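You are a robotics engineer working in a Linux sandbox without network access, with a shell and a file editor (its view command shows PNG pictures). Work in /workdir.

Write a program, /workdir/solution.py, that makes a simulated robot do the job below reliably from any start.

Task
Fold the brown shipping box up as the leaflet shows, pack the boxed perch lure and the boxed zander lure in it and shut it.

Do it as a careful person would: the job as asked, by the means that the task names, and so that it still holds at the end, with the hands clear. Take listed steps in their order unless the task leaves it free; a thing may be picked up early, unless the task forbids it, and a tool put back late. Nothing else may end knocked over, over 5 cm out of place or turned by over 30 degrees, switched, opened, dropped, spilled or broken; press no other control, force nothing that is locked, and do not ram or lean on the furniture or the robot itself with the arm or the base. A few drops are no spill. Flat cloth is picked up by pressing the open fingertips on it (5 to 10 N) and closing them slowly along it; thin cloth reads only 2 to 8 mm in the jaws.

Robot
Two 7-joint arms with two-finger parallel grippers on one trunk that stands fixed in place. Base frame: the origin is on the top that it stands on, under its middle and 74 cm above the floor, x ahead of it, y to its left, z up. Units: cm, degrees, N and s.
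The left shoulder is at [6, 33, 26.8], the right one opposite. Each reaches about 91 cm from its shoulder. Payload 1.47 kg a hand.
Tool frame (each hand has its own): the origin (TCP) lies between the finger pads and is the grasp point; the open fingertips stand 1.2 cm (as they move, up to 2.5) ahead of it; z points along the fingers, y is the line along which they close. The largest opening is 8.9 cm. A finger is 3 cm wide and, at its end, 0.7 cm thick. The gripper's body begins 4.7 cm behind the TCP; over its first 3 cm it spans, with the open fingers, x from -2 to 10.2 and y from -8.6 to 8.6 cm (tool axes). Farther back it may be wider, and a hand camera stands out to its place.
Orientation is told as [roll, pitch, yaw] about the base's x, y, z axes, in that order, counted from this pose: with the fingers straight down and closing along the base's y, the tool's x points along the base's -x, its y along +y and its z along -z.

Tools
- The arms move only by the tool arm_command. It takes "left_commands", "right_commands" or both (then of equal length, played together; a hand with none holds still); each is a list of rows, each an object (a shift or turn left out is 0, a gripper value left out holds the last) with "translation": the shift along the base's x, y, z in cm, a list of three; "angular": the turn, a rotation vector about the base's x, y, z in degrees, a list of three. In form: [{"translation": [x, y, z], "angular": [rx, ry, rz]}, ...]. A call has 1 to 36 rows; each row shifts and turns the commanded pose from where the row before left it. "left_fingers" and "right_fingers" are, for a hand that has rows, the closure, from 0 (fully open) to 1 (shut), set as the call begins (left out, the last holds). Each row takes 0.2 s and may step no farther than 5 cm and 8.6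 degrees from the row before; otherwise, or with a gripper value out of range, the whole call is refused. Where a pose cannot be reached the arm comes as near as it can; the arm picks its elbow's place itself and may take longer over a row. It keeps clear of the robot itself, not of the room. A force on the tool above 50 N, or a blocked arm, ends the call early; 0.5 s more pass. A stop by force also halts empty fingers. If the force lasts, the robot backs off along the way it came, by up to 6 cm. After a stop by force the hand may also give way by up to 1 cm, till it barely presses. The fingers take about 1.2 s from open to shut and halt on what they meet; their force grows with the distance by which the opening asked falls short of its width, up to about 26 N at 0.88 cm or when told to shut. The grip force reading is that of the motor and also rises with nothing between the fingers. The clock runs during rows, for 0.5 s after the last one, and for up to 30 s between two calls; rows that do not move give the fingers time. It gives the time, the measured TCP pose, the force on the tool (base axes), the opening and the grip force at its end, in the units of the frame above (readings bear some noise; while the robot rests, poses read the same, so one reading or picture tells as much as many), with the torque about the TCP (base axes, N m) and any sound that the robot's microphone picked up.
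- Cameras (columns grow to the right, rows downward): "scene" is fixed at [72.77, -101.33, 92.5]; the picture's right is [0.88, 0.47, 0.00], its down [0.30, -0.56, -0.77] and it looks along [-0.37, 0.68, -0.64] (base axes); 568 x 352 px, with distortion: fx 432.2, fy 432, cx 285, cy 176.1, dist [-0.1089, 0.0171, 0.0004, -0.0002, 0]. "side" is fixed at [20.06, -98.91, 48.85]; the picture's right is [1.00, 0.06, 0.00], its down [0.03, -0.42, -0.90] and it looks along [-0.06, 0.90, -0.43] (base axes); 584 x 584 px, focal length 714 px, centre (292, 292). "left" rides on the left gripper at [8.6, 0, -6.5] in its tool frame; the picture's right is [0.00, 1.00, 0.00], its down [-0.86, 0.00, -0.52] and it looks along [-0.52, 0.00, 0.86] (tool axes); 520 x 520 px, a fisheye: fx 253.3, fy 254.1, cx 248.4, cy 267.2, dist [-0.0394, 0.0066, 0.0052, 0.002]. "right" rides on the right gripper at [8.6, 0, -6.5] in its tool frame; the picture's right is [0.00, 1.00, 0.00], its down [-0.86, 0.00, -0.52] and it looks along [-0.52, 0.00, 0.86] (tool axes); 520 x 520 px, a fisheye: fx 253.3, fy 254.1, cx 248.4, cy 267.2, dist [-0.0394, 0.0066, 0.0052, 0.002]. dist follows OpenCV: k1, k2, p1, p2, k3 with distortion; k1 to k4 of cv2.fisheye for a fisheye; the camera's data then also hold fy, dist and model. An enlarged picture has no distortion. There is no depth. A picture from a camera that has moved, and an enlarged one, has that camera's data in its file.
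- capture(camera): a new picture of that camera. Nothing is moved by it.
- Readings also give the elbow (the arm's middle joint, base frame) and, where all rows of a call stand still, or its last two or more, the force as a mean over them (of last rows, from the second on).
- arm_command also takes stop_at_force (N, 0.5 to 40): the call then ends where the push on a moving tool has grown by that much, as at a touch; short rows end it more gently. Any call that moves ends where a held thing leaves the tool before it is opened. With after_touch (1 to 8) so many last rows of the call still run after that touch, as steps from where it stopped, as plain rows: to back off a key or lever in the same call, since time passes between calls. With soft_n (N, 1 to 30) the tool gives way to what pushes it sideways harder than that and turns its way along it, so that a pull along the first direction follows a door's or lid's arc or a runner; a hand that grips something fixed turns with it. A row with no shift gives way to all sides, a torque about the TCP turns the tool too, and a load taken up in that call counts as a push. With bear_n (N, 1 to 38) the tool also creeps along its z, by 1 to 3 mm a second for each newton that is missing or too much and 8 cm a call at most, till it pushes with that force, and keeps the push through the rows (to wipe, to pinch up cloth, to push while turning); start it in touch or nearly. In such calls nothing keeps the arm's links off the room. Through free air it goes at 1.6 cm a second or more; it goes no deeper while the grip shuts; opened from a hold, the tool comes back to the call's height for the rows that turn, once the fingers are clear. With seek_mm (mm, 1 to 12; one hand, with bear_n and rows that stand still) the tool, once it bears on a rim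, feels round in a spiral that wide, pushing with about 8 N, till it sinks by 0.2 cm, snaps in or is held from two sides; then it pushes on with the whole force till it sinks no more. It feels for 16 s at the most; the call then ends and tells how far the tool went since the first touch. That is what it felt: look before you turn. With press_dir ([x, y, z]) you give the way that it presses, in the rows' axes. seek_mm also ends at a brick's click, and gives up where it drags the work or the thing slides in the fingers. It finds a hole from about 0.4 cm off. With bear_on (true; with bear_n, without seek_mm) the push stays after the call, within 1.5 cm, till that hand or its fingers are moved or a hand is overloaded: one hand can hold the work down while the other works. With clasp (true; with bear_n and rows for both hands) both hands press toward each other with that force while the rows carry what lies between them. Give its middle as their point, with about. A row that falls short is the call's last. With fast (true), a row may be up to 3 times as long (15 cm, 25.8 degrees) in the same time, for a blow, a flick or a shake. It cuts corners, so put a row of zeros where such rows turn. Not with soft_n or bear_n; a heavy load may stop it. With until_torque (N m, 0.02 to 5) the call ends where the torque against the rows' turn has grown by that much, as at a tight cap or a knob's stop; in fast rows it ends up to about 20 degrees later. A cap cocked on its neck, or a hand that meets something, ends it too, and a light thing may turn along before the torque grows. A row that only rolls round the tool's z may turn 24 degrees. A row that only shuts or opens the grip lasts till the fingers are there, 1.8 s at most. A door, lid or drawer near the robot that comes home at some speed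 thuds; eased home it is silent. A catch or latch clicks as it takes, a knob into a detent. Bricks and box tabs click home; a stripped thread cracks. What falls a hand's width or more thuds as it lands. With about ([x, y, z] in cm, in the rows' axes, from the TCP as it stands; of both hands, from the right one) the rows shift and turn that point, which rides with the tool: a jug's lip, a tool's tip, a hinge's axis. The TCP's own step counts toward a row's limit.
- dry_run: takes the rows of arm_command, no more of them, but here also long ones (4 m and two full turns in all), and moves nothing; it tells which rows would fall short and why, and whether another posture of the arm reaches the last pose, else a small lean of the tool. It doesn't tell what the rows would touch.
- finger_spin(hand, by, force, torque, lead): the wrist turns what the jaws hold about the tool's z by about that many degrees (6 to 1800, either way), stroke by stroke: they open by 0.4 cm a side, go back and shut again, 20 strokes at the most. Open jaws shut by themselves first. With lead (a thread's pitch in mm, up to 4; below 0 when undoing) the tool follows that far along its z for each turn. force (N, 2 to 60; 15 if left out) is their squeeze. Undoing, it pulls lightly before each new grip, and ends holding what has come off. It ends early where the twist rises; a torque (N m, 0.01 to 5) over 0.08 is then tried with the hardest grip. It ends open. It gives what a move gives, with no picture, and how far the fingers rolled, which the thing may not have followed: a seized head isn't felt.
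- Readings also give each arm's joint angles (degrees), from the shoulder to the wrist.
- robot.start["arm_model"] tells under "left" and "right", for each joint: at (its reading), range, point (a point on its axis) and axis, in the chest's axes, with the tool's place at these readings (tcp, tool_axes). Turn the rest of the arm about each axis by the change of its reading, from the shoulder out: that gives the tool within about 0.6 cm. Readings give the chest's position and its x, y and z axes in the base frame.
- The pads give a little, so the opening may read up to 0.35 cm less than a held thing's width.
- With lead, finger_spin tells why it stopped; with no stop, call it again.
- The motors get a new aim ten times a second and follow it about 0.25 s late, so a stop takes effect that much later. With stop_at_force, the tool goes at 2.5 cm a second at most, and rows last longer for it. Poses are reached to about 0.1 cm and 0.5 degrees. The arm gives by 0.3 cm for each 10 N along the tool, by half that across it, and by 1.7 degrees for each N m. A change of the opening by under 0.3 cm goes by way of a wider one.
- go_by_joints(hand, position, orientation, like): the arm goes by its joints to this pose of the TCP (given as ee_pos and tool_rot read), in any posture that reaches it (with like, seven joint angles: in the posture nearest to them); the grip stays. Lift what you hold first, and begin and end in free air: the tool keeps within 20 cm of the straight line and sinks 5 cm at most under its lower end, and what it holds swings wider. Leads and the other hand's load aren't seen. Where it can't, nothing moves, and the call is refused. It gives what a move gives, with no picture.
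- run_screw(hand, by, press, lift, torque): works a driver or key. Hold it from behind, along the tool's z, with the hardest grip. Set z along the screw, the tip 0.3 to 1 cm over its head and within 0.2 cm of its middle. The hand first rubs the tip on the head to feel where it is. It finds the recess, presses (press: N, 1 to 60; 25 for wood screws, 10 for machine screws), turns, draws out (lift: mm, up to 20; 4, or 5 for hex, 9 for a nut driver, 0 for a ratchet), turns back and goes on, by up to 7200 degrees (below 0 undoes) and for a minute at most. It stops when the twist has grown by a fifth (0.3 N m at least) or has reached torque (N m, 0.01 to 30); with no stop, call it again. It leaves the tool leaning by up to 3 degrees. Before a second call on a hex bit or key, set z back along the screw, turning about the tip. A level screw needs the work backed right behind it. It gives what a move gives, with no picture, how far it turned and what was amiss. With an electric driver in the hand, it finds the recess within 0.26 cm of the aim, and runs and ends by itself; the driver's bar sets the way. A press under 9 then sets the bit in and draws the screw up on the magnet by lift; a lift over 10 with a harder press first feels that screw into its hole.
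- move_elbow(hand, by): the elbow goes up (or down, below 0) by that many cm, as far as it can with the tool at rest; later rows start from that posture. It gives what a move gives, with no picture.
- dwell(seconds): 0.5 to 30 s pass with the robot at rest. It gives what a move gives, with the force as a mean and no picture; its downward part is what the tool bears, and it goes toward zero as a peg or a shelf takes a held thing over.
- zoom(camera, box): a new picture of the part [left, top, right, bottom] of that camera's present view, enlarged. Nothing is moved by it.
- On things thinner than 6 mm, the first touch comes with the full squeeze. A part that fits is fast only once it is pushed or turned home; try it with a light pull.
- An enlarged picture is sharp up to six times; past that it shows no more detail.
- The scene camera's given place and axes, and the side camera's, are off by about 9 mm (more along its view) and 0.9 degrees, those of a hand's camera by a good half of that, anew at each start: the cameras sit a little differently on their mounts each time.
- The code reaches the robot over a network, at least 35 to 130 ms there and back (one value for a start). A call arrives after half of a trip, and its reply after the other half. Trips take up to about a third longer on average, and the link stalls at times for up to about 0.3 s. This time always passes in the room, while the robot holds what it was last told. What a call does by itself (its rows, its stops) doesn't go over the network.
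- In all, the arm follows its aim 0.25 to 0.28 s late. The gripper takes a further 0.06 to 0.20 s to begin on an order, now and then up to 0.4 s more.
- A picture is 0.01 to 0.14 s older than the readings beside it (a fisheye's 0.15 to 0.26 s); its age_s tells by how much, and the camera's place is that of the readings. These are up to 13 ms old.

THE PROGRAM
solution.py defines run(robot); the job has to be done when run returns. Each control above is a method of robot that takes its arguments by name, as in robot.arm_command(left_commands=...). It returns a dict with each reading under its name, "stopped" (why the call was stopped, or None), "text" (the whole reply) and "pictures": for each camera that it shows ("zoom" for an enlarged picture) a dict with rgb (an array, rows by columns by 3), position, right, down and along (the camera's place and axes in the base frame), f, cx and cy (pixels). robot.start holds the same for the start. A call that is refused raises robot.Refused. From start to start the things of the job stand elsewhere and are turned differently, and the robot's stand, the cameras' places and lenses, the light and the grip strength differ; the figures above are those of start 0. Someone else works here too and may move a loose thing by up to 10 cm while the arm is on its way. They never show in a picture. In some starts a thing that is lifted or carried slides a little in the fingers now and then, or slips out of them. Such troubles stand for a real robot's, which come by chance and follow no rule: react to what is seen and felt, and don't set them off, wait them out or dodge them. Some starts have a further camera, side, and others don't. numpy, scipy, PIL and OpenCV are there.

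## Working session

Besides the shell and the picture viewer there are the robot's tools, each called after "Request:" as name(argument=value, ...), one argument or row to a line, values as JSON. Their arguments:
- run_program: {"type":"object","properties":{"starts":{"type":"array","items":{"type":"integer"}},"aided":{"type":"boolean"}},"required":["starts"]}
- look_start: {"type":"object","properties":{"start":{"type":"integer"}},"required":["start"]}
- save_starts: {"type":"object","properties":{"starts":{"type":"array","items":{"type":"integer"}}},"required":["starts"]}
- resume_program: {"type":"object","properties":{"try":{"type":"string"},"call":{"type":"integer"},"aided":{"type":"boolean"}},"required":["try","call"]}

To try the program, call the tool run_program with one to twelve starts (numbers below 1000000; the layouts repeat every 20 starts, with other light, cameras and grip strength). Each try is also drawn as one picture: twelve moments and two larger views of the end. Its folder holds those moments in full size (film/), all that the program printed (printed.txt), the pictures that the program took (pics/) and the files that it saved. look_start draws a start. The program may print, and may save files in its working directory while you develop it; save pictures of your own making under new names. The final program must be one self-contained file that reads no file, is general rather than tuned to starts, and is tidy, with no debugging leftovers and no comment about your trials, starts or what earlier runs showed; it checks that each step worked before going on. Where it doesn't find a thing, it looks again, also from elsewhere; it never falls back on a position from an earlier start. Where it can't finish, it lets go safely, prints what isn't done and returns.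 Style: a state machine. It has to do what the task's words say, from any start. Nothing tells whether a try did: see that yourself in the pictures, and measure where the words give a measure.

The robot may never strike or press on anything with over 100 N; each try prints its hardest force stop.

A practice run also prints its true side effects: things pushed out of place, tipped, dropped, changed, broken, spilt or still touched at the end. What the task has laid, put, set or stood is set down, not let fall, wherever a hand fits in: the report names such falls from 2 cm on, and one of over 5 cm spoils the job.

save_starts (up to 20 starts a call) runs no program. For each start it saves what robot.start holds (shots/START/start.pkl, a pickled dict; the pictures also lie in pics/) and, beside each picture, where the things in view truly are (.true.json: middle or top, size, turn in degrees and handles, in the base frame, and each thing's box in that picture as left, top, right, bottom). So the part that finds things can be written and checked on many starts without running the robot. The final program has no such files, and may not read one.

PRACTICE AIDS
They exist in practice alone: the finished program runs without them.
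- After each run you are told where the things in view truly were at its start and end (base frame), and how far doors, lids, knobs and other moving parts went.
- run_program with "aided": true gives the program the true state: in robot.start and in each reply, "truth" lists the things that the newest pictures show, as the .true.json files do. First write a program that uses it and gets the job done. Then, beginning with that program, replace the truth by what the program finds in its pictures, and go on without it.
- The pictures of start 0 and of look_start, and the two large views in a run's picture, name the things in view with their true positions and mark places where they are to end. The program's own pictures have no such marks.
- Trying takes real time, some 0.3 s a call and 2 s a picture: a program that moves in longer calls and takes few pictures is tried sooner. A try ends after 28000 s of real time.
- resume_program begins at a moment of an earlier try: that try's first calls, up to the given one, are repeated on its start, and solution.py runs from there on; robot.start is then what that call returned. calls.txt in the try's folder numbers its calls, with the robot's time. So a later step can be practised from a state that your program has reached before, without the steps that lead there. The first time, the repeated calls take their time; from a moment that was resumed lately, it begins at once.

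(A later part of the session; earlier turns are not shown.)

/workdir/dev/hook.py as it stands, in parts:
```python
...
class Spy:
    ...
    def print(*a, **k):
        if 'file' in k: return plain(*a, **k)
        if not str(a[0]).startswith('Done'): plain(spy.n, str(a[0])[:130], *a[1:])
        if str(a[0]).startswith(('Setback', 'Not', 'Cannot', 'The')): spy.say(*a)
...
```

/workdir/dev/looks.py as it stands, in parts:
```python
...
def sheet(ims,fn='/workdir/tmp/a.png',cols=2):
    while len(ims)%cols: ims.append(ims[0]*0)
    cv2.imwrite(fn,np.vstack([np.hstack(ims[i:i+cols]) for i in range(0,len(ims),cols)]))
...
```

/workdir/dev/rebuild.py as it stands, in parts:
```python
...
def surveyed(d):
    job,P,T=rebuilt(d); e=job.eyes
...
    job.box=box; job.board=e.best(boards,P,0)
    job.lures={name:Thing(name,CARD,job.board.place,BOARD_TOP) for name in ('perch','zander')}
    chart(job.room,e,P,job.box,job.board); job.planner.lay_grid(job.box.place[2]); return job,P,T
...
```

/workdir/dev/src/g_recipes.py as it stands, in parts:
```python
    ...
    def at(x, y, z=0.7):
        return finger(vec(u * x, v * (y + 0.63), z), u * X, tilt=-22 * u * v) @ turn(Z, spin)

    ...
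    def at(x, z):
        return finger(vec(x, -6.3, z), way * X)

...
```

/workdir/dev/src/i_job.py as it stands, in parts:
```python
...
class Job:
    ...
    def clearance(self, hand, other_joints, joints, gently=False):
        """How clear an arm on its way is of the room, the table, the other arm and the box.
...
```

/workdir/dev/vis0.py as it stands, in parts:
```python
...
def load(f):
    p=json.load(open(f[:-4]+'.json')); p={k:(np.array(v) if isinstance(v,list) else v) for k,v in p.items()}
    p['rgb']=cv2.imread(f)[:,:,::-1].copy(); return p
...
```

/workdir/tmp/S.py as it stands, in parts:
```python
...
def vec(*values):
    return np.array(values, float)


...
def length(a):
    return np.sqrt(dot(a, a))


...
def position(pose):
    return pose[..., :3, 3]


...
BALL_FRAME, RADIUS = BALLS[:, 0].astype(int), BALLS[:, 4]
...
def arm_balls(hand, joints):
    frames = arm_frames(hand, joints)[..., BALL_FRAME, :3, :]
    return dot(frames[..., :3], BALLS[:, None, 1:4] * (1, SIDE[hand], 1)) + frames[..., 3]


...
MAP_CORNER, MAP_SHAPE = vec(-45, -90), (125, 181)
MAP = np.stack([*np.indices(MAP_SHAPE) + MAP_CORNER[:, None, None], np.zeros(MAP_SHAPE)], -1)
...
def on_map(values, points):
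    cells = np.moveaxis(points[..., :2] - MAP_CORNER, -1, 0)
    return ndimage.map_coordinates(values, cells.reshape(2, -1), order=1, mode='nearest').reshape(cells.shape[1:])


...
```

```bash
cd /workdir; cp -r dev/src tmp/bak/src058; cat > dev/lg.sh <<'E'
#!/bin/bash
# lg.sh run from to
awk -v a=$2 -v b=$3 '$1+0>=a && $1+0<=b' /workdir/runs/$1/log.txt | grep -v " dwe" | sed 's/  */ /g; s/\[ /[/g; s/ \]/]/g' | cut -c1-${4:-210}
E
chmod +x dev/lg.sh; dev/lg.sh 058_start25 150 196; echo; dev/lg.sh 058_start25 305 336; grep -h "BIG\|LOST\|OFF\|DEV" runs/058_*/log.txt | cut -c1-200
```

```text
150 322 arm l tip[-3. -10.7 0.6] F[5.3 4. 20.8] o0.0 r* tip[-5.8 2.9 1.] F[0.7 0.3 -0.2] o0.0 
152 333 arm l tip[-3. -10.7 0.6] F[6. 5.1 20.6] o0.0 r* tip[-13.5 -0.3 3.9] F[-0.1 -0.2 -0.6] o0.0 
153 335 arm l tip[-3. -10.7 0.6] F[6.2 3.6 23.2] o0.0 r* tip[-11. -0.2 3.9] F[-4. 0. 0.5] o0.0 
154 337 arm l tip[-3.1 -10.7 0.6] F[6.2 4.6 23.7] o0.0 r* tip[-14. -0.3 12.] F[-0.3 0.4 -0.1] o0.0 
155 339 arm bear_n=5 l* tip[-2.9 -10.6 0.6] F[2.3 1.7 7.7] o0.0 
156 340 arm l* tip[-2.8 -13.6 11.9] F[0.8 0.4 0.5] o0.0 DEV7 q[-54 -40 54 152 46 72 34] mutual4.6 
159 341 look18 [26.9 15.3 157.] lbe=86 lfe=88 ls=88 rbe=-12 rfe=-12 rs=84 
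159 341 track box moved [0.1 -0. -0.3] error [-0. -0.1 -0.2] -0.0 quality 0.92 198 
159 341 measure lbe 90/86 lead 10
159 341 PLAY slide_box right .. at [26.9 15.2 516.8] score 5.5 cpu 41
160 341 go_by_joints REFUSED it found no way there; nothing moved position=[35.0, 22.0, 38.4] orientation=[0.0, 0.0, -153.4] like=[-1.7, -32.7, 15.1, 119.6, 8.1, 92.1, 38.0]
160 341 Setback: the left hand cannot go there.
162 350 arm l* tip[-2.9 -13.5 14.6] F[-0.4 -0.5 0.] o0.0 
163 352 arm r* tip[-14. -0.3 14.7] F[0.2 -0.1 -0.7] o0.0 
166 353 look19 [26.9 15.3 157.] lbe=86 lfe=88 ls=88 rbe=-12 rfe=-12 rs=84 
166 353 track box moved [0. 0. -0.] error [-0. -0.1 -0.3] -0.0 quality 0.91 224 
166 353 PLAY slide_box left !. at [26.9 15.2 516.7] score 2.9 cpu 45
167 359 go_ l* tip[-12.5 -27. 19.4] F[-0.4 0. 0.] o0.0 q[7 -12 -9 133 -4 53 32] dq38 the left forearm leant on something, up to 44 N hardest press of base, trunk or arm so far: 41 N stops so far: 1 stopped (lef
167 359 Setback: stopped (left hand): the arm was blocked (forearm on something outside); the commanded pose is now the measured one.
171 361 look20 [26.9 15.3 157.] lbe=86 lfe=88 ls=88 rbe=-12 rfe=-12 rs=84 
171 361 track box moved [-0. 0. -0.] error [-0. -0.1 -0.3] -0.0 quality 0.95 140 
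171 361 PLAY slide_box left !. at [26.9 15.2 516.7] score 3.4 cpu 48
172 366 go_ l* tip[-12.5 -27.3 19.2] F[0.1 -2.2 -0.4] o0.0 q[7 -12 -8 133 -5 52 31] dq66 the left forearm leant on something, up to 130 N hardest press of base, trunk or arm so far: 93 N stops so far: 2 stopped
172 366 Setback: stopped (left hand): the arm was blocked (forearm on something outside); the commanded pose is now the measured one.
176 368 look21 [26.9 15.3 157.] lbe=86 lfe=88 ls=88 rbe=-12 rfe=-12 rs=84 
176 368 track box moved [0. 0. -0.] error [0. -0. -0.3] -0.0 quality 0.95 129 
176 368 PLAY slide_box left !. at [26.9 15.3 516.7] score 3.4 cpu 52
177 373 go_ l* tip[-12.4 -26.6 19.4] F[-1.2 0.2 0.2] o0.0 q[7 -13 -8 135 -6 51 32] dq66 the left forearm leant on something, up to 53 N hardest press of base, trunk or arm so far: 93 N stops so far: 3 stopped (
177 373 Setback: stopped (left hand): the arm was blocked (forearm on something outside); the commanded pose is now the measured one.
181 375 look22 [26.9 15.3 157.] lbe=86 lfe=88 ls=88 rbe=-12 rfe=-12 rs=84 
181 375 track box moved [-0. -0. -0.] error [-0. -0. -0.3] -0.0 quality 0.95 129 
181 375 PLAY slide_box left !. at [26.9 15.3 516.7] score 3.4 cpu 56
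182 380 go_ l* tip[-13.2 -28.5 17.7] F[0.7 -0.8 0.1] o0.0 q[12 -10 -13 135 -12 46 33] dq60 the left forearm leant on something, up to 27 N hardest press of base, trunk or arm so far: 93 N stops so far: 4, the h
182 380 Setback: stopped (left hand): the force on the tool passed its limit at 50 N (the readings are from after the stop); the commanded pose is now the measured one.
186 382 look23 [26.9 15.3 157.] lbe=86 lfe=88 ls=88 rbe=-12 rfe=-12 rs=84 
186 382 track box moved [0. -0. 0.1] error [0. -0.1 -0.3] -0.0 quality 0.94 115 
186 382 PLAY slide_box left !. at [26.9 15.2 516.7] score 3.5 cpu 59
187 388 go_ l* tip[-13. -27.9 17.9] F[-0.2 -0.6 -0.4] o0.0 q[12 -12 -12 137 -14 45 34] dq62 the left forearm leant on something, up to 52 N hardest press of base, trunk or arm so far: 93 N stops so far: 5, the 
187 388 Setback: stopped (left hand): the arm was blocked (forearm on something outside); the commanded pose is now the measured one.
191 390 look24 [26.9 15.3 157.] lbe=86 lfe=88 ls=88 rbe=-12 rfe=-12 rs=84 
191 390 track box moved [0. 0. -0.] error [0. -0. -0.3] -0.0 quality 0.95 118 
191 390 PLAY slide_box left !. at [26.9 15.3 516.7] score 3.5 cpu 63
192 395 go_ l* tip[-18.7 -23.8 5.8] F[0.2 0.3 0.] o0.0 q[66 18 -69 144 -75 -7 37] dq2 
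193 397 go_ l* tip[3.5 -11.7 12.9] F[0.4 0.1 0.1] o0.0 q[117 49 -124 151 -137 -59 40] dq3 
194 398 go_ l* tip[9.4 0. 12.1] F[-0.2 -0.8 0.1] o0.0 q[140 57 -124 157 -133 -71 46] dq3 
195 400 go_ r* tip[-22.6 -21.6 35.1] F[0.6 -0.2 0.1] o0.0 q[-98 -62 89 64 -78 -49 47] dq0 
196 402 go_ r* tip[-40.8 -7.1 66.9] F[-1. 0.2 -0.3] o0.0 q[-88 -52 76 80 -48 -2 48] dq5 

306 610 look37 [32.9 9. -14.] lbe=86 lfe=88 ls=87 rbe=85 rfe=87 rs=86 
306 610 track box moved [-0.1 0. 0.] error [0. 0.1 0.3] -0.0 quality 0.95 238 
307 612 arm l* tip[-0.9 8.1 11.5] F[0. 0.7 0.8] o0.0 r* tip[1. -22.6 10.] F[0.2 -0.7 -0.2] o0.0 
308 616 arm stop_at_force=6 l* tip[-1.1 4.2 1.1] F[0.7 0.2 0.1] o0.0 
309 618 arm stop_at_force=2 l* tip[-1.1 3.9 0.4] F[-0.7 -0.4 0.9] o0.0 (touch)
310 621 arm bear_n=34 l* tip[-1. 3.9 0.3] F[-13.9 2.6 35.] o0.0 
312 622 look38 [33. 8.9 -14.] lbe=86 lfe=88 ls=87 rbe=85 rfe=87 rs=86 
312 622 track box moved [0.1 -0.1 -0.1] error [0.1 0.1 0.1] -0.0 quality 0.89 56 
313 626 arm stop_at_force=6 l tip[-0.9 3.9 0.3] F[-9.6 1.2 33.4] o0.0 r* tip[1.1 -21.8 0.6] F[-0. 0.6 1.] o0.0 
314 628 arm stop_at_force=2 l tip[-0.8 3.9 0.3] F[-10.7 2.5 36.1] o0.0 r* tip[1.1 -21.9 0.] F[-0.1 -0.6 -0.3] o0.0 (touch)
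315 630 arm l tip[-0.8 3.9 0.3] F[-9.6 1.2 34.3] o0.0 r* tip[1. -21. 0.] F[0.3 -7. 3.8] o0.0 
316 638 arm l tip[-0.8 3.9 0.3] F[-8.8 1.2 32.2] o0.0 r* tip[0.9 -16.7 9.3] F[-0.6 -0.5 0.5] o0.0 
317 640 arm l tip[-0.8 3.9 0.3] F[-7.7 0.7 33.8] o0.0 r* tip[0.9 -15.4 10.4] F[0.2 0.7 -0.5] o0.0 
318 644 arm l tip[-0.8 3.9 0.3] F[-7.9 1. 33.] o0.0 r* tip[1. -8.2 10.1] F[0.6 0. -1.] o0.0 
319 652 arm l tip[-0.7 3.9 0.3] F[-7.2 1. 32.4] o0.0 r* tip[1. -0.8 4.3] F[0.4 0.4 0.1] o0.0 
320 654 arm l tip[-0.7 3.9 0.3] F[-7. 0.3 32.] o0.0 r* tip[1.1 -1.6 2.2] F[-0.9 -0.4 0.3] o0.0 
321 655 arm l tip[-0.7 3.9 0.3] F[-5.8 0.7 32.2] o0.0 r* tip[1. -1.9 0.9] F[1.5 0.5 0.7] o0.0 
322 662 arm l tip[-0.7 3.9 0.3] F[-5.4 0.9 32.2] o0.0 r* tip[0.9 -5.3 1.5] F[-0.1 0.4 0.2] o0.0 
323 663 arm l tip[-0.7 3.9 0.3] F[-5.5 0.4 31.9] o0.0 r* tip[0.8 -5.4 1.6] F[-0.4 0.5 -1.2] o0.0 
324 668 arm l tip[-0.7 3.9 0.3] F[-5.6 1.3 31.2] o0.0 r* tip[0.9 -2.9 1.6] F[-0.7 0.4 0.5] o0.0 
325 671 arm l tip[-0.7 3.9 0.3] F[-8.1 1.2 36.6] o0.0 r* tip[0.8 -6.5 9.7] F[0.8 -0.5 -0.8] o0.0 
326 672 arm bear_n=5 l* tip[-0.9 4. 0.4] F[1.4 -1.2 4.6] o0.0 
327 674 arm l* tip[-1.2 8.2 11.1] F[0.9 -0.3 -0.9] o0.0 DEV17 q[-31 -32 46 154 50 62 147] mutual6.2 
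328 677 arm r* tip[0.8 -6.2 10.2] F[0.3 0.1 0.1] o6.5 
329 681 arm stop_at_force=6 r* tip[0.8 -6.1 1.6] F[-1.6 0.3 0.1] o6.5 
330 683 arm r* tip[0.8 -6.1 1.2] F[-0.5 -0.3 -0.1] o0.0 
330 683 Setback: the jaws did not close on what they should.
332 686 arm l* tip[-1.3 8.1 14.8] F[-0.6 0.3 0.1] o0.0 
333 688 arm r* tip[0.8 -6.1 14.6] F[-0.2 0.3 0.3] o0.0 
336 690 look39 [33.1 9. -14.] fw=5 lbe=86 lfe=88 ls=87 rbe=85 rfe=87 rs=85 
336 690 track box moved [0.2 -0.1 -0.] error [0.1 -0.1 0.1] -0.0 quality 0.74 362 
336 690 measure fw 6/5 wt 0/-1 iw -3/-1 lead 26
336 690 Not done yet: fold the front wall.
336 690 Cannot go on: dev limit.
336 690 Not done: fold the front wall; crease the right wing; crease the left wing; crease the flap; raise the back wall; pack the perch lure; pack the zander lure; shut the lid.
 42    81 arm  r* tip[ -3.7 -13.8  16.2] F[ 0.1 -0.3 -1.2] o0.0 DEV6 q[-50 -37  68 135  37  66 -83] mutual26.0  
176   362 arm  r* tip[8.1 1.4 3.1] F[0.  0.4 0.5] o0.3 DEV7 q[-94  -2 135 149   2  30  29] mutual32.3  
178   365 arm  r* tip[ 8.2  1.5 14. ] F[-0.5 -0.2 -0.7] o3.6 DEV14 q[-104   17  145  142  -12   52   41] mutual29.7  
203   418 arm  r* tip[ 6.9  0.1 12. ] F[-0.  -0.8  0.4] o0.0 DEV30 q[-48 -37  54 151  44  63  55] mutual7.5  
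454   926 arm  r* tip[ 0.1 -2.  14.7] F[-0.1  0.4  0.6] o5.6 DEV8 q[ 127   44 -101  129   46   69   23] mutual28.1  
489   972 arm  r* tip[-0.1  3.3 14.8] F[-0.  -0.4 -1.2] o5.6 DEV6 q[  30  -14    2  141    1   52 -126] mutual37.4  
506  1006 arm  l tip[-0.  -8.5  4.4] F[ 0.6 -3.1  0. ] o3.0 r* tip[-0.1  4.9  8.5] F[0.1 1.9 3.6] o0.0 DEV7 q[-71  -7  91 137  27  58 114] mutual24.4  
511  1024 arm  r* tip[-0.   8.3 17.4] F[ 0.3 -0.7  0.8] o0.0 DEV8 q[-50 -23  62 131  30  82 108] mutual5.4  
 80   189 arm  r* tip[-7.1  0.1 11.8] F[-0.3  0.6  0.3] o0.0 DEV7 q[ -7 -20  32 149  27  51  72] mutual6.3  
 99   227 arm  l* tip[13.4 -0.1  4.1] F[-0.4 -0.2 -0.4] o0.0 DEV9 q[-34 -32  90 146  48  45 133] mutual8.1 r tip[-5.  -0.2  0.5] F[ 1.2  6.6 21.9] o0.0  
103   235 arm  r* tip[-7.1 -0.1 11.9] F[-0.2  0.3 -0.3] o0.0 DEV8 q[-10 -19  34 148  26  52  71] mutual10.0  
166   367 arm  r* tip[ 7.1 -0.  12. ] F[-0.1 -1.  -0.5] o0.0 DEV6 q[-16 -34  63 148  48  50 119] mutual14.0  
390   856 arm  r* tip[-4.5 -3.2 12.2] F[ 0.1 -0.   1.1] o0.0 DEV9 q[-21 -50  58 156  53  60  85] mutual11.8  
512  1034 LOST zander true quality 0.43 77
 57   127 arm  r* tip[11.2 30.8  3.2] F[-0.4 -0.6  0.3] o0.3 DEV8 q[ -87  -54  138   78 -143  -62 -115] mutual29.7  
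 91   197 arm  l* tip[ 4.4 -2.6 11.7] F[-0.5  0.9  0.5] o0.0 DEV8 q[ -4 -28  48 149  31  67  18] mutual4.8  
131   286 arm  r* tip[-2.7 13.6 11.7] F[ 0.5  0.1 -0.9] o0.0 DEV12 q[  1 -34  62 151  50  42 139] mutual7.7  
156   340 arm  l* tip[ -2.8 -13.6  11.9] F[0.8 0.4 0.5] o0.0 DEV7 q[-54 -40  54 152  46  72  34] mutual4.6  
234   482 arm  l tip[-2.9 10.5  0.3] F[-5.2  4.2 22.3] o0.0 r* tip[13.8 -0.1  3.9] F[-0.4  0.7 -0.2] o0.0 DEV7 q[-104  -42  130  104 -141  -54   13] mutual20.1  
238   490 arm  l* tip[-3.  10.8 12.1] F[0.5 0.1 0.6] o0.0 DEV7 q[  0 -49  56 155  44  66 -71] mutual12.5  
263   542 arm  r* tip[  2.9 -13.2  11.8] F[-0.5 -0.1  0.3] o0.0 DEV13 q[ -52  -32   58  151 -130  -57 -116] mutual9.0  
327   674 arm  l* tip[-1.2  8.2 11.1] F[ 0.9 -0.3 -0.9] o0.0 DEV17 q[-31 -32  46 154  50  62 147] mutual6.2  
 10    16 track perch moved [ 7.6 -0.7  0.5] error [-0.2  0.3  0.9] -0.0 quality 0.89 160 BIG
 25    56 arm  l* tip[-4.6 -5.4 16.2] F[-1.   0.7  0.3] o0.0 DEV7 q[  -8  -35   56  141 -148  -64 -150] mutual24.1  
256   521 arm  r* tip[-7.3 -0.1 12. ] F[-1.  -0.4  0.1] o0.0 DEV9 q[ 10 -52  59 157  52  56 157] mutual17.8  
272   551 arm  l* tip[ 4.7 -8.4 14.1] F[-0.3  0.5 -0.2] o3.6 DEV242 q[-62  15 113 134 -18  54 144] mutual23.2  
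289   577 track box moved [-0.1  0.3 -0.5] error [-0.1  0.4 -0.6] -0.0 quality 0.67 87 BIG
366   756 arm  r* tip[-3.3  5.8 11.7] F[-0.3 -0.1  0. ] o0.0 DEV7 q[  4 -52  58 160  62  56 154] mutual8.6  
371   769 arm  l* tip[ 0.7 -6.3  7.9] F[ 0.3 -0.8  0.5] o3.0 DEV13 q[-15 -32  66 152  39  49 151] mutual5.1  
421   872 arm  r* tip[ 2.6 23.  11.8] F[0.  0.5 0.8] o0.0 DEV6 q[   4  -33   35  158   40   55 -103] mutual8.1  
484   999 arm  l* tip[-2.6 23.  11.6] F[ 0.2 -0.3  1. ] o0.0 DEV8 q[  -3  -44   43  161   49   61 -104] mutual8.2  
527  1092 arm stop_at_force=6  r* tip[-3.6 -1.8  1.1] F[-0.5 -0.2  0.2] o0.0 DEV9 q[  1 -35  76 164  46  48 -40] mutual19.6  
606  1257 arm  r* tip[-4.  -3.4 12. ] F[ 0.6 -0.3  0.2] o0.0 DEV9 q[  9 -50  60 156  49  56 130] mutual14.7  
634  1294 track box moved [-2.6 -2.6  5.5] error [0.4 0.  1. ] -0.0 quality 0.74 227 BIG
```

View /workdir/runs/058_start25/film.png

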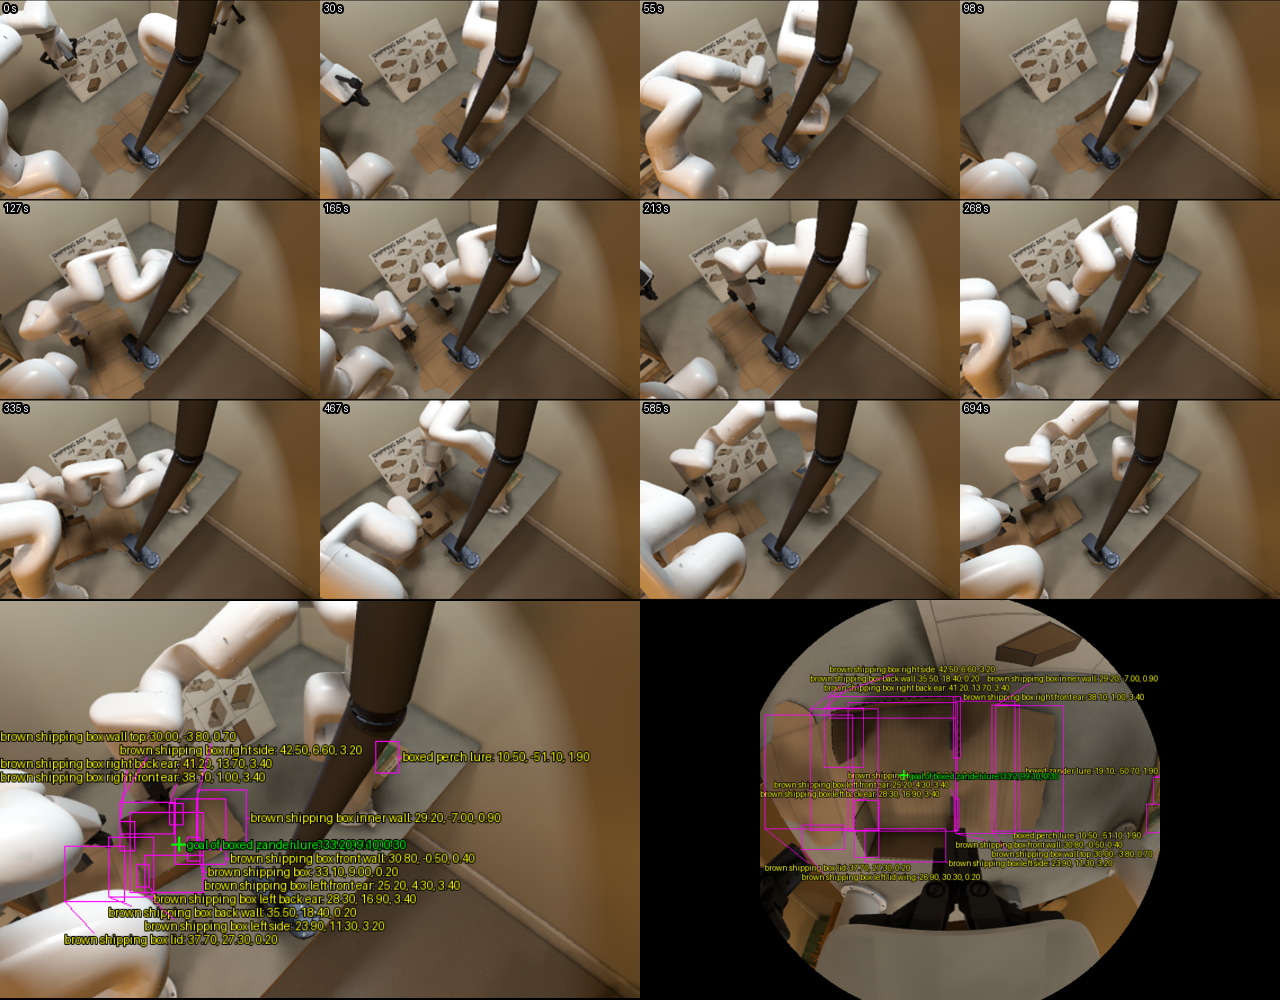

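```bash
cd /workdir/dev; cat src/c_room.py; sed -n '1,/^class Hands/p' src/b_arm.py; cat rebuild.py
```

```text
# ---------------------------------------------------------------- the room and ways through it

MAP_CORNER, MAP_SHAPE = vec(-45, -90), (125, 181)
MAP = np.stack([*np.indices(MAP_SHAPE) + MAP_CORNER[:, None, None], np.zeros(MAP_SHAPE)], -1)
TALL, LOW = 28, 3


def signed_distance(inside):
    """For each map cell, how far it lies outside the marked cells."""
    if not inside.any():
        return np.full(MAP_SHAPE, 100.)
    return np.where(inside, 0.5 - ndimage.distance_transform_edt(inside), ndimage.distance_transform_edt(~inside) - 0.5)


def cells_at(points):
    cells = np.zeros(MAP_SHAPE, bool)
    cells[tuple(np.clip(np.round(points[:, :2] - MAP_CORNER), 0, np.subtract(MAP_SHAPE, 1)).astype(int).T)] = True
    return cells


def on_map(values, points):
    cells = np.moveaxis(points[..., :2] - MAP_CORNER, -1, 0)
    return ndimage.map_coordinates(values, cells.reshape(2, -1), order=1, mode='nearest').reshape(cells.shape[1:])


class Room:
    """Distances to the table's edge, to walls and shelves, to the tall, leaning leaflet and to the low board with the lures."""

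    def __init__(self, hands):
        self.off_table = np.full(MAP_SHAPE, -100.)
        self.tall, self.low = signed_distance(MAP[..., 0] > 49), np.full(MAP_SHAPE, 100.)
        self.leaning = np.zeros(3)
        self.span = [max(45, np.max(side * arm_balls(hand, hands.joints(hand))[1:, 1] + RADIUS[1:] - 1)) for hand, side in SIDE.items()]
        self.enclose(*self.span)

    def enclose(self, left, right, furniture=False):
        x, y = MAP[..., 0], MAP[..., 1]
        self.walls = signed_distance((y > left) | (y < -right) | (x < -23) | furniture)

    def clearance(self, balls, picking=False):
        balls, radius = balls[..., 1:, :], RADIUS[1:]
        z = balls[..., 2]
        tall = np.maximum(on_map(self.tall, balls - z[..., None] * self.leaning), z - TALL) - 1.5
        low = np.maximum(on_map(self.low, balls), z - LOW) - 0.7
        if picking:
            low[..., -2:] = np.inf
        return (np.min([on_map(self.walls, balls), tall, low], 0) - radius).min(-1)


def straight_enough(hand, start, end):
    """Whether the robot takes this move by the joints as it is, without a way round of its own."""
    way = position(tool_pose(hand, np.linspace(start, end, 12)))
    return segment_distance(way, way[0], way[-1] + 1e-3).max() < 15 and way[:, 2].min() > min(way[[0, -1], 2]) - 3.5


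def route(start, goal, clearance):
    """Joint waypoints from start to goal that keep clear, by two points on the way at most; None if there are none."""
    lacking = np.minimum(clearance(np.array([start, goal])), 0)

    def free(starts, ends):
        (starts, ends), live = np.broadcast_arrays(starts, ends), np.arange(max(len(starts), len(ends)))
        for steps in (1, 5, 30):
            joints = starts[live] + np.linspace(1, 0, steps, endpoint=False)[:, None, None] * (ends - starts)[live]
            nearness = np.clip(1.3 - length(joints[..., None, :] - (start, goal)) / 40, 0, 1)
            live = live[(clearance(joints) > nearness @ lacking - 0.3).all((0, 2))] if len(live) else live
        return live

    if len(free(start[None], goal[None])):
        return [goal]
    random = np.random.default_rng(0)
    for spread in (8, 16, 25, 35, 50):
        vias = start + random.uniform(0, 1, (200, 1)) * (goal - start) + random.normal(0, spread, (200, 7))
        a, b = (vias[part.ravel()] for part in np.meshgrid(free(start[None], vias), free(goal[None], vias)))
        shortest = np.argsort(length(a - start) + length(b - a) + length(goal - b) + 40 * (a != b).any(1))[:200]
        for n in shortest[free(a[shortest], b[shortest])]:
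            return [a[n], b[n], goal][int(np.array_equal(a[n], b[n])):]
    return None


def travel(hands, hand, waypoints, pose):
    legs = [hands.joints(hand), *waypoints]
    while len(legs) > 1:
        if straight_enough(hand, legs[0], legs[1]):
            legs.pop(0)
            hands.jump(hand, legs[0], pose if len(legs) == 1 else None)
        else:
            legs.insert(1, (legs[0] + legs[1]) / 2)
# ---------------------------------------------------------------- the robot's shape and reach

SIDE = {'left': 1, 'right': -1}
OTHER = {'left': 'right', 'right': 'left'}
SHOULDER = {hand: vec(6, 33 * side, 26.8) for hand, side in SIDE.items()}
LINKS = vec((0, 0, 0), (0, 0, 29.3), (5.25, 0, 0), (-7.75, 0, 34.25), (0, 0, 0), (-7.6, 0, 9.7), (0, 0, 15))
LOWEST_JOINTS = vec(-170, -110, -170, 55, -170, -90, -170)
HIGHEST_JOINTS = vec(170, 110, 170, 166, 170, 150, 170)
FINGERS_DOWN = np.diag([-1., 1, -1, 1])
WIDEST = 8.9
PAD = 1.55

# Balls that cover the left arm, whose mirror image is the right: (frame, x, y, z, radius).
# Frames 0 to 6 ride on the joints, 7 is the tool.
BALLS = vec((1, 0, 0, 0, 6.5), (1, 0, -8, 0, 5.2), (1, 0, -8, 10, 4.8), (1, 0, 0, 14, 5.8), (1, 0, 0, 26, 5.5),
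            (3, 0, 6, 0, 5.2), (3, 0, -0.5, 0, 5.2), (3, -6.5, 6.5, 8, 4.6), (3, -7.7, 0, 13, 5.5),
            (4, 0, 0, -11, 5.5), (4, 0, 3, 0, 4.5), (4, 0, -3, 0, 4.5), (5, -7.6, 0, 0, 4.5), (5, -7.6, 0, 6, 4.2),
            (7, 0, 0, -15, 4), (7, 0, 2, -11, 3.4), (7, 0, -2, -11, 3.4), (7, 0, 3, -6, 2.8), (7, 0, -3, -6, 2.8),
            (7, -4.4, 0, -10.1, 2.2), (7, 9.2, 0, -8.3, 2.4), (7, 0, 0, -2.5, 2.2), (7, 0, 0, 0.8, 1.7))
BALL_FRAME, RADIUS = BALLS[:, 0].astype(int), BALLS[:, 4]
OPEN_KNUCKLES = vec((0, 7, -4.5), (0, -7, -4.5))
UPPER_ARM, LOWER_ARM, WRIST_AND_HAND, HAND = slice(0, 5), slice(5, None), slice(10, None), slice(14, None)

# The parts of the robot that never move: (one end, other end, radius).
STAND = [(vec(0, 0, -5), vec(0, 0, 4), 5), (vec(-10, 0, 10), vec(5, 0, 10), 3.2), (vec(0, 0, 10), vec(0, 0, 120), 2),
         (vec(6, 33, -5), vec(6, 33, 18), 6), (vec(6, -33, -5), vec(6, -33, 18), 6)]


def tip_ahead(opening):
    """How far the fingertips stand ahead of the TCP, from the fingers' linkage."""
    angle = math.acos((opening / 2 - 0.9) / 5.5) - math.atan2(4.204, 3.547)
    return 3.547 * math.sin(angle) + 4.204 * math.cos(angle) - 2.99


def finger(point, out, lean=0, corner=0, tilt=0, opening=0):
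    """The tool pose with the fingertips at `point` and the camera toward `out`.

    The hand leans toward `out` by `lean` and is tilted round `out` by `tilt`, which leaves the lower tip at that height;
    `corner` picks the pad's edge that is at the point: -1 away from the camera, 1 toward it.
    """
    pose = np.eye(4)
    pose[:3, :3] = np.column_stack([out, np.cross(-Z, out), -Z])
    tip = vec(corner * PAD, 0, tip_ahead(opening))
    rise = (opening / 2 + 0.68) * abs(cos_sin(tilt)[1])
    return shift(point + rise * Z) @ turn(out, tilt) @ turn(np.cross(Z, out), lean) @ pose @ shift(-tip)


def arm_frames(hand, joints):
    pose, frames = shift(SHOULDER[hand]), []
    for j, link in enumerate(LINKS):
        pose = pose @ turn(Y if j % 2 else -SIDE[hand] * Z, joints[..., j])
        frames.append(pose)
        pose = pose @ shift(link)
    return np.stack(frames + [pose @ turn(Z, 180)], -3)


def tool_pose(hand, joints):
    return arm_frames(hand, joints)[..., 7, :, :]


def arm_balls(hand, joints):
    frames = arm_frames(hand, joints)[..., BALL_FRAME, :3, :]
    return dot(frames[..., :3], BALLS[:, None, 1:4] * (1, SIDE[hand], 1)) + frames[..., 3]


def joints_for(hand, pose, swivel, wrist, shoulder=-1):
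    """The joints for a tool pose, with the elbow swung inboard by `swivel`.

    `wrist` and `shoulder` (1 or -1) pick among the ways to bend these joints; wrist -1 reaches nearer.
    """
    tool_x, tool_z = pose[..., :3, 0], pose[..., :3, 2]
    swivel, wrist, shoulder = (np.asarray(value)[..., None] for value in (swivel, wrist, shoulder))
    flange = position(pose) - 24.7 * tool_z - SHOULDER[hand]
    centre = flange - wrist * 7.6 * unit(flange * (1, 1, 0))
    upper, fore = 29.77, 35.12
    c, s = cos_sin(swivel * SIDE[hand])
    for _ in range(7):
        bend = np.arccos(np.clip((dot(centre, centre) - upper ** 2 - fore ** 2) / (2 * upper * fore), -1, 1))
        elbow = bend + math.radians(22.91)
        rise = (math.radians(10.16) + np.arctan2(fore * np.sin(bend), upper + fore * np.cos(bend)))[..., None]
        line = unit(centre)
        level = unit(np.cross(Z, line))
        y4 = c * level + s * np.cross(line, level)
        up = np.cross(line, y4)
        z5 = line * np.cos(rise - elbow[..., None]) + up * np.sin(rise - elbow[..., None])
        y6 = wrist * unit(np.cross(z5, tool_z))
        x6 = np.cross(y6, tool_z)
        before, centre = centre, flange + 7.6 * x6
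    z3 = line * np.cos(rise) + up * np.sin(rise)
    y2 = shoulder * unit(np.cross(Z, z3))
    sign = -SIDE[hand]
    joints = np.degrees(np.stack([
        sign * np.arctan2(-y2[..., 0], y2[..., 1]), shoulder[..., 0] * np.arccos(np.clip(z3[..., 2], -1, 1)),
        sign * np.arctan2(-dot(y4, np.cross(y2, z3)), dot(y4, y2)), elbow,
        sign * np.arctan2(-dot(y6, np.cross(y4, z5)), dot(y6, y4)), wrist[..., 0] * np.arccos(np.clip(dot(z5, tool_z), -1, 1)),
        sign * np.arctan2(-dot(tool_x, y6), -dot(tool_x, x6))], -1))
    return np.where(length(centre - before)[..., None] < 0.5, joints, 180.)


def postures(hand, pose):
    joints = joints_for(hand, pose, *block((0, 12, 24, 36, 50, 65), (1, -1), (1, -1)).T)
    return joints[joint_room(joints) > 0]


def follow(hand, joints, poses):
    """The joints along the tool's way when the arm turns them as little as it can, for several first postures."""
    way = []
    for n, pose in enumerate(poses):
        for _ in range(0 if n and np.allclose(pose, poses[n - 1]) else 3):
            frames = arm_frames(hand, joints)
            offset, spin = motion(frames[:, 7], pose)
            axes = np.stack([frames[:, j, :3, 1] if j % 2 else -SIDE[hand] * frames[:, j, :3, 2] for j in range(7)], 1)
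            effect = np.concatenate([np.cross(axes, position(frames[:, 7:]) - position(frames[:, :7])), 20 * axes], 2)
            error = np.concatenate([offset, 20 * np.radians(spin)], 1)[..., None]
            change = effect @ np.linalg.solve(effect.transpose(0, 2, 1) @ effect + 0.5 * np.eye(6), error)
            joints = joints + np.degrees(change[..., 0])
        way.append(np.where(length(error[..., 0])[:, None] < 0.6, joints, 180.))
    return np.stack(way, 1)


def stays_level(hand, starts, ends):
    """For each start, whether the hand can carry a load from there to one of the ends; the robot will not tip a load."""
    pointing = tool_pose(hand, np.linspace(starts[:, None], np.reshape(ends, (1, -1, 7)), 7))[..., 2, 2]
    return (pointing < np.maximum(pointing[0], pointing[-1]) + 0.08).all(0).any(-1)


def joint_room(joints):
    """The room to the nearest joint limit; 3 degrees count as much as 1 cm."""
    return np.minimum(joints - LOWEST_JOINTS, HIGHEST_JOINTS - joints).min(-1) / 3


def wrist_room(joints):
    """The room to a stretched wrist, where the arm follows a way badly."""
    return (np.abs(joints[..., 5]) - 10) / 3


def ball_gaps(balls, others, mine=slice(None), theirs=slice(None)):
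    a, b = balls[..., mine, :], others[..., theirs, :]
    squares = dot(a, a)[..., :, None] + dot(b, b)[..., None, :] - 2 * a @ np.swapaxes(b, -1, -2)
    return np.sqrt(np.abs(squares)) - RADIUS[mine, None] - RADIUS[theirs]


def stand_distance(points):
    return np.min([segment_distance(points, start, end) - radius for start, end, radius in STAND], 0)


def own_room(balls):
    """How clear an arm is of the robot's stand and of itself."""
    stand = (stand_distance(balls[..., LOWER_ARM, :]) - RADIUS[LOWER_ARM]).min(-1)
    return np.minimum(stand, ball_gaps(balls, balls, WRIST_AND_HAND, UPPER_ARM).min((-1, -2))) - 1


def mutual_room(balls, others, together):
    """How clear the arms are of each other. Hands that work `together` have ways laid out to miss each other."""
    gaps = ball_gaps(balls, others) - 1.5
    if together:
        gaps[..., HAND.start - 2:, HAND.start - 2:] = np.inf
    return gaps.min((-1, -2))


# ---------------------------------------------------------------- driving the robot

class Hands:
"""a Job as after the survey of a logged run"""
from looks import *
def rebuilt(d,quiet=True):
    Ls=[pickle.load(open(f'/workdir/runs/{d}/look{n:03d}.pkl','rb')) for n in (1,2)]
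    n=int(d.split('start')[1])%20; job=Job(Rb(pickle.load(open(f'/workdir/shots/{n}/start.pkl','rb')))); P=[]
    for L in Ls:
        job.hands.reading=L['reading']; P+=[Picture({**s,'rgb':cv2.imdecode(s['rgb'],1)},h,job.hands,job.eyes) for h,s in L['shots']]
    return job,P,Ls[1]['truth']
def surveyed(d):
    job,P,T=rebuilt(d); e=job.eyes
    box=e.calibrate(P); print("box q %.2f"%e.quality(box,P)[0],end=" "); boards=e.search(Thing('box',BOARD),P,~box.footprint(1)); t=T['order board']
    print(d,'board true',t['centre'][:2],t['yaw'],'q %.2f %d'%e.quality(Thing('box',BOARD,vec(*t['centre'][:2],t['yaw'])),P),[(b.place.round(0).tolist(),'%.2f %d'%e.quality(b,P)) for b in boards[:2]])
    job.box=box; job.board=e.best(boards,P,0)
    job.lures={name:Thing(name,CARD,job.board.place,BOARD_TOP) for name in ('perch','zander')}
    chart(job.room,e,P,job.box,job.board); job.planner.lay_grid(job.box.place[2]); return job,P,T
if __name__=='__main__':
    ims=[]
    for d in sys.argv[1:]:
        job,P,T=surveyed(d); room=job.room; ev=job.eyes.evidence('box',P,0)
        print('   parking',[len(job.planner.parking(h)) for h in SIDE],room.span)
        im=np.stack([(ev+1)*60+30]*3,-1); im[room.off_table<0,1]+=70; im[room.low<0,0]+=100; im[room.tall<0,2]+=120; im[room.walls<0]*=(1.5,.4,1.5)
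        im=cv2.resize(np.clip(im,0,255).astype('u1')[::-1,::-1],None,fx=2,fy=2,interpolation=cv2.INTER_NEAREST); cv2.putText(im,d[-2:],(5,20),0,.7,(255,255,255),2); ims.append(im)
    sheet(ims,cols=4)
```

```bash
cd /workdir/dev; cat > /tmp/t.py <<'E'
from rebuild import *
job,P,T=surveyed('058_start25')
for q in ([7,-12,-9,133,-4,53,32],[12,-10,-13,135,-12,46,33]):
    b=arm_balls('left',vec(*q)); print(q,'clear',job.room.clearance(b))
    for i in range(4,15): print(i,b[i],RADIUS[i],'wall %.1f'%(on_map(job.room.walls,b[i][None])[0]-RADIUS[i]))
w=job.room.walls<0; print('shelf cells from x',MAP[w&(MAP[...,1]>30)&(MAP[...,1]<55)&(MAP[...,0]>-20)][:,:2].min(0))
print('table',MAP[job.room.off_table<0][:,:2].min(0),MAP[job.room.off_table<0][:,:2].max(0))
ims=[]
for n in (20,24):
    eyes,Q,true,_,L=load('058_start25',n); ims+=[np.clip(np.asarray(p.shot['rgb'])[...,::-1]*1.5,0,255).astype('u1') for p in Q if p.hand=='left']
ims+=[np.clip(np.asarray(p.shot['rgb'])[...,::-1]*1.5,0,255).astype('u1') for p in P if p.hand=='left']
sheet(ims,cols=4)
E
PYTHONPATH=. python3 /tmp/t.py; ls ../runs/058_start25/film | head -20; grep -n "leant" ../runs/0*/log.txt | cut -c1-220 | grep -v 058_start25 | head
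```

```text
00_0s.png
01_30s.png
02_55s.png
03_98s.png
04_127s.png
05_165s.png
06_213s.png
07_268s.png
08_335s.png
09_467s.png
10_585s.png
11_694s.pngTraceback (most recent call last):
  File "/tmp/t.py", line 1, in <module>
    from rebuild import *
  File "/workdir/dev/rebuild.py", line 2, in <module>
    from looks import *
  File "/workdir/dev/looks.py", line 2, in <module>
    from offline import *
  File "/workdir/dev/offline.py", line 1, in <module>
    import sys,json,glob,pickle,time,importlib,numpy as np,cv2
ModuleNotFoundError: No module named 'cv2'
```

```bash
cd /workdir/dev; cp /tmp/t.py t_.py; python3 t_.py
```

```text
box q 0.97 058_start25 board true [18.3, -50.7] -87.0 q 0.88 328 [([12.0, -51.0, 93.0], '0.63 295'), ([18.0, -51.0, 93.0], '0.88 329')]
[7, -12, -9, 133, -4, 53, 32] clear 1.2732933112231763
4 [ 0.6 33.7 52.2] 5.5 wall 18.6
5 [ 4.9 39.9 56.3] 5.2 wall 20.4
6 [ 5.1 33.4 56.6] 5.2 wall 23.4
7 [15.1 40.8 57.8] 4.6 wall 14.1
8 [20.2 34.4 56.4] 5.5 wall 10.8
9 [29.  34.5 51.1] 5.5 wall 4.7
10 [38.4 37.6 45.5] 4.5 wall 1.4
11 [38.4 31.6 45.4] 4.5 wall 7.4
12 [46.  34.6 46.2] 4.5 wall 4.4
13 [46.6 34.7 40.3] 4.2 wall 4.6
14 [47.  34.8 36.6] 4.0 wall 4.7
[12, -10, -13, 135, -12, 46, 33] clear 1.944302202870034
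4 [ 1.6 33.9 52.4] 5.5 wall 19.6
5 [ 6.1 40.2 56.3] 5.2 wall 20.1
6 [ 6.2 33.7 56.6] 5.2 wall 23.9
7 [16.4 40.8 57. ] 4.6 wall 12.8
8 [21.3 34.3 55.3] 5.5 wall 10.0
9 [29.7 34.2 49.5] 5.5 wall 4.7
10 [39.  37.1 43.5] 4.5 wall 1.9
11 [38.3 31.1 42.7] 4.5 wall 7.9
12 [46.1 33.1 44.2] 4.5 wall 5.9
13 [47.1 33.8 38.3] 4.2 wall 5.5
14 [47.7 34.3 34.7] 4.0 wall 5.2
shelf cells from x [34. 44.]
table [-10. -45.] [79. 53.]
```

View /workdir/tmp/a.png

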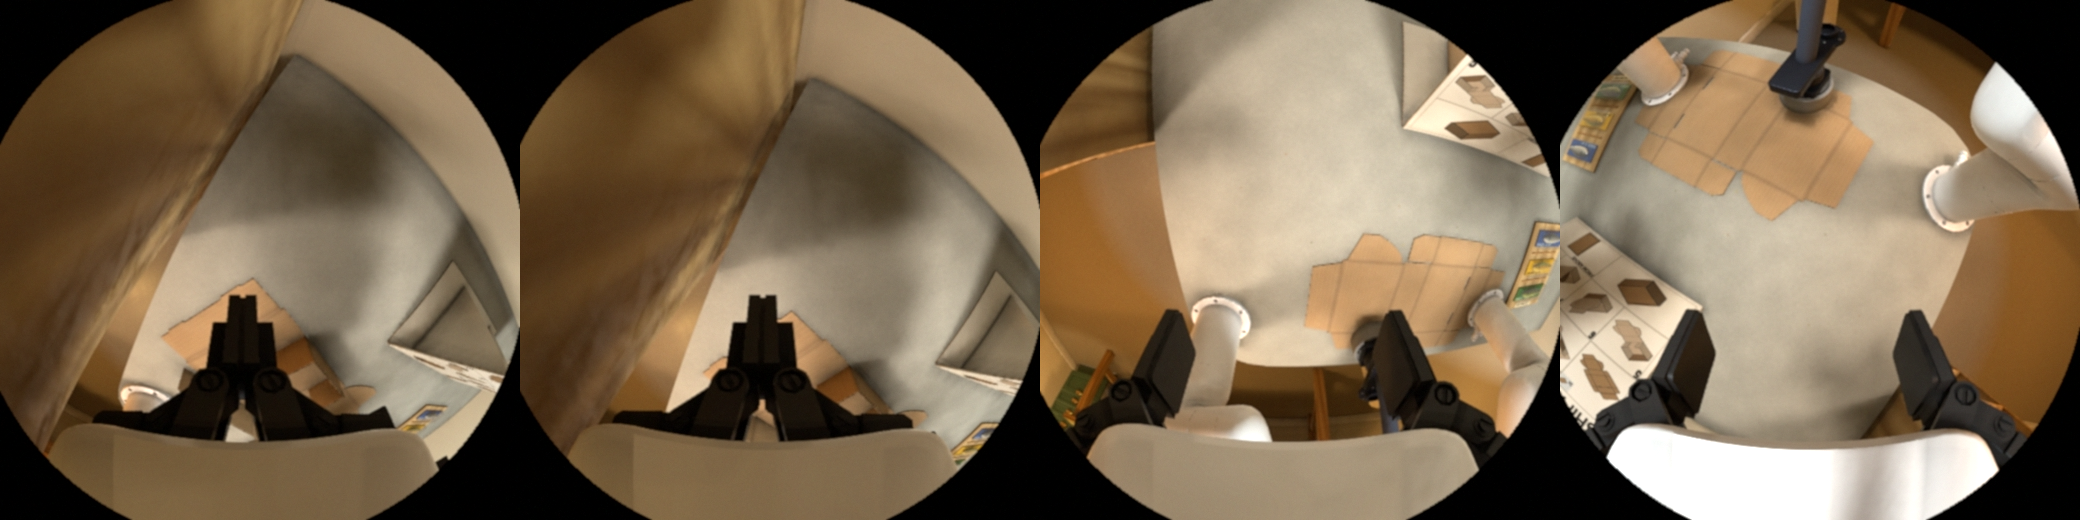

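```bash
cd /workdir/dev; cat > t_.py <<'E'
from rebuild import *
ims=[]
for d in '058_start25 056_start33 056_start36 053_start5 056_start20 056_start21 056_start22 056_start23 056_start27 056_start29 056_start30 056_start34 056_start38 054_start15 054_start17'.split():
    job,P,T=surveyed(d); acc=np.zeros((*MAP_SHAPE,3)); w=np.zeros(MAP_SHAPE)+1e-6
    for p in P:
        dist=length(MAP-position(p.pose)); 
        for k in range(3):
            v,s=p.at(p.logs[...,k]-job.eyes.table_colour[p.hand][k],MAP); acc[...,2-k]+=v*s/dist**4
        w+=s/dist**4*1.0
    im=np.clip(np.exp(acc/np.maximum(w-1e-6,1e-12)[...,None])*150,0,255).astype('u1'); im=cv2.resize(im[::-1,::-1],None,fx=3,fy=3,interpolation=cv2.INTER_CUBIC)
    for m,c in ((job.room.off_table<0,(0,255,0)),(job.room.walls<0,(255,0,255))):
        cs,_=cv2.findContours(cv2.resize(m[::-1,::-1].astype('u1'),None,fx=3,fy=3,interpolation=cv2.INTER_NEAREST),cv2.RETR_LIST,cv2.CHAIN_APPROX_SIMPLE); cv2.drawContours(im,cs,-1,c,1)
    cv2.putText(im,d[-2:],(5,20),0,.7,(255,255,255),2); ims.append(im)
sheet(ims,cols=4)
E
python3 t_.py >/dev/null
```

```text
(no output)
```

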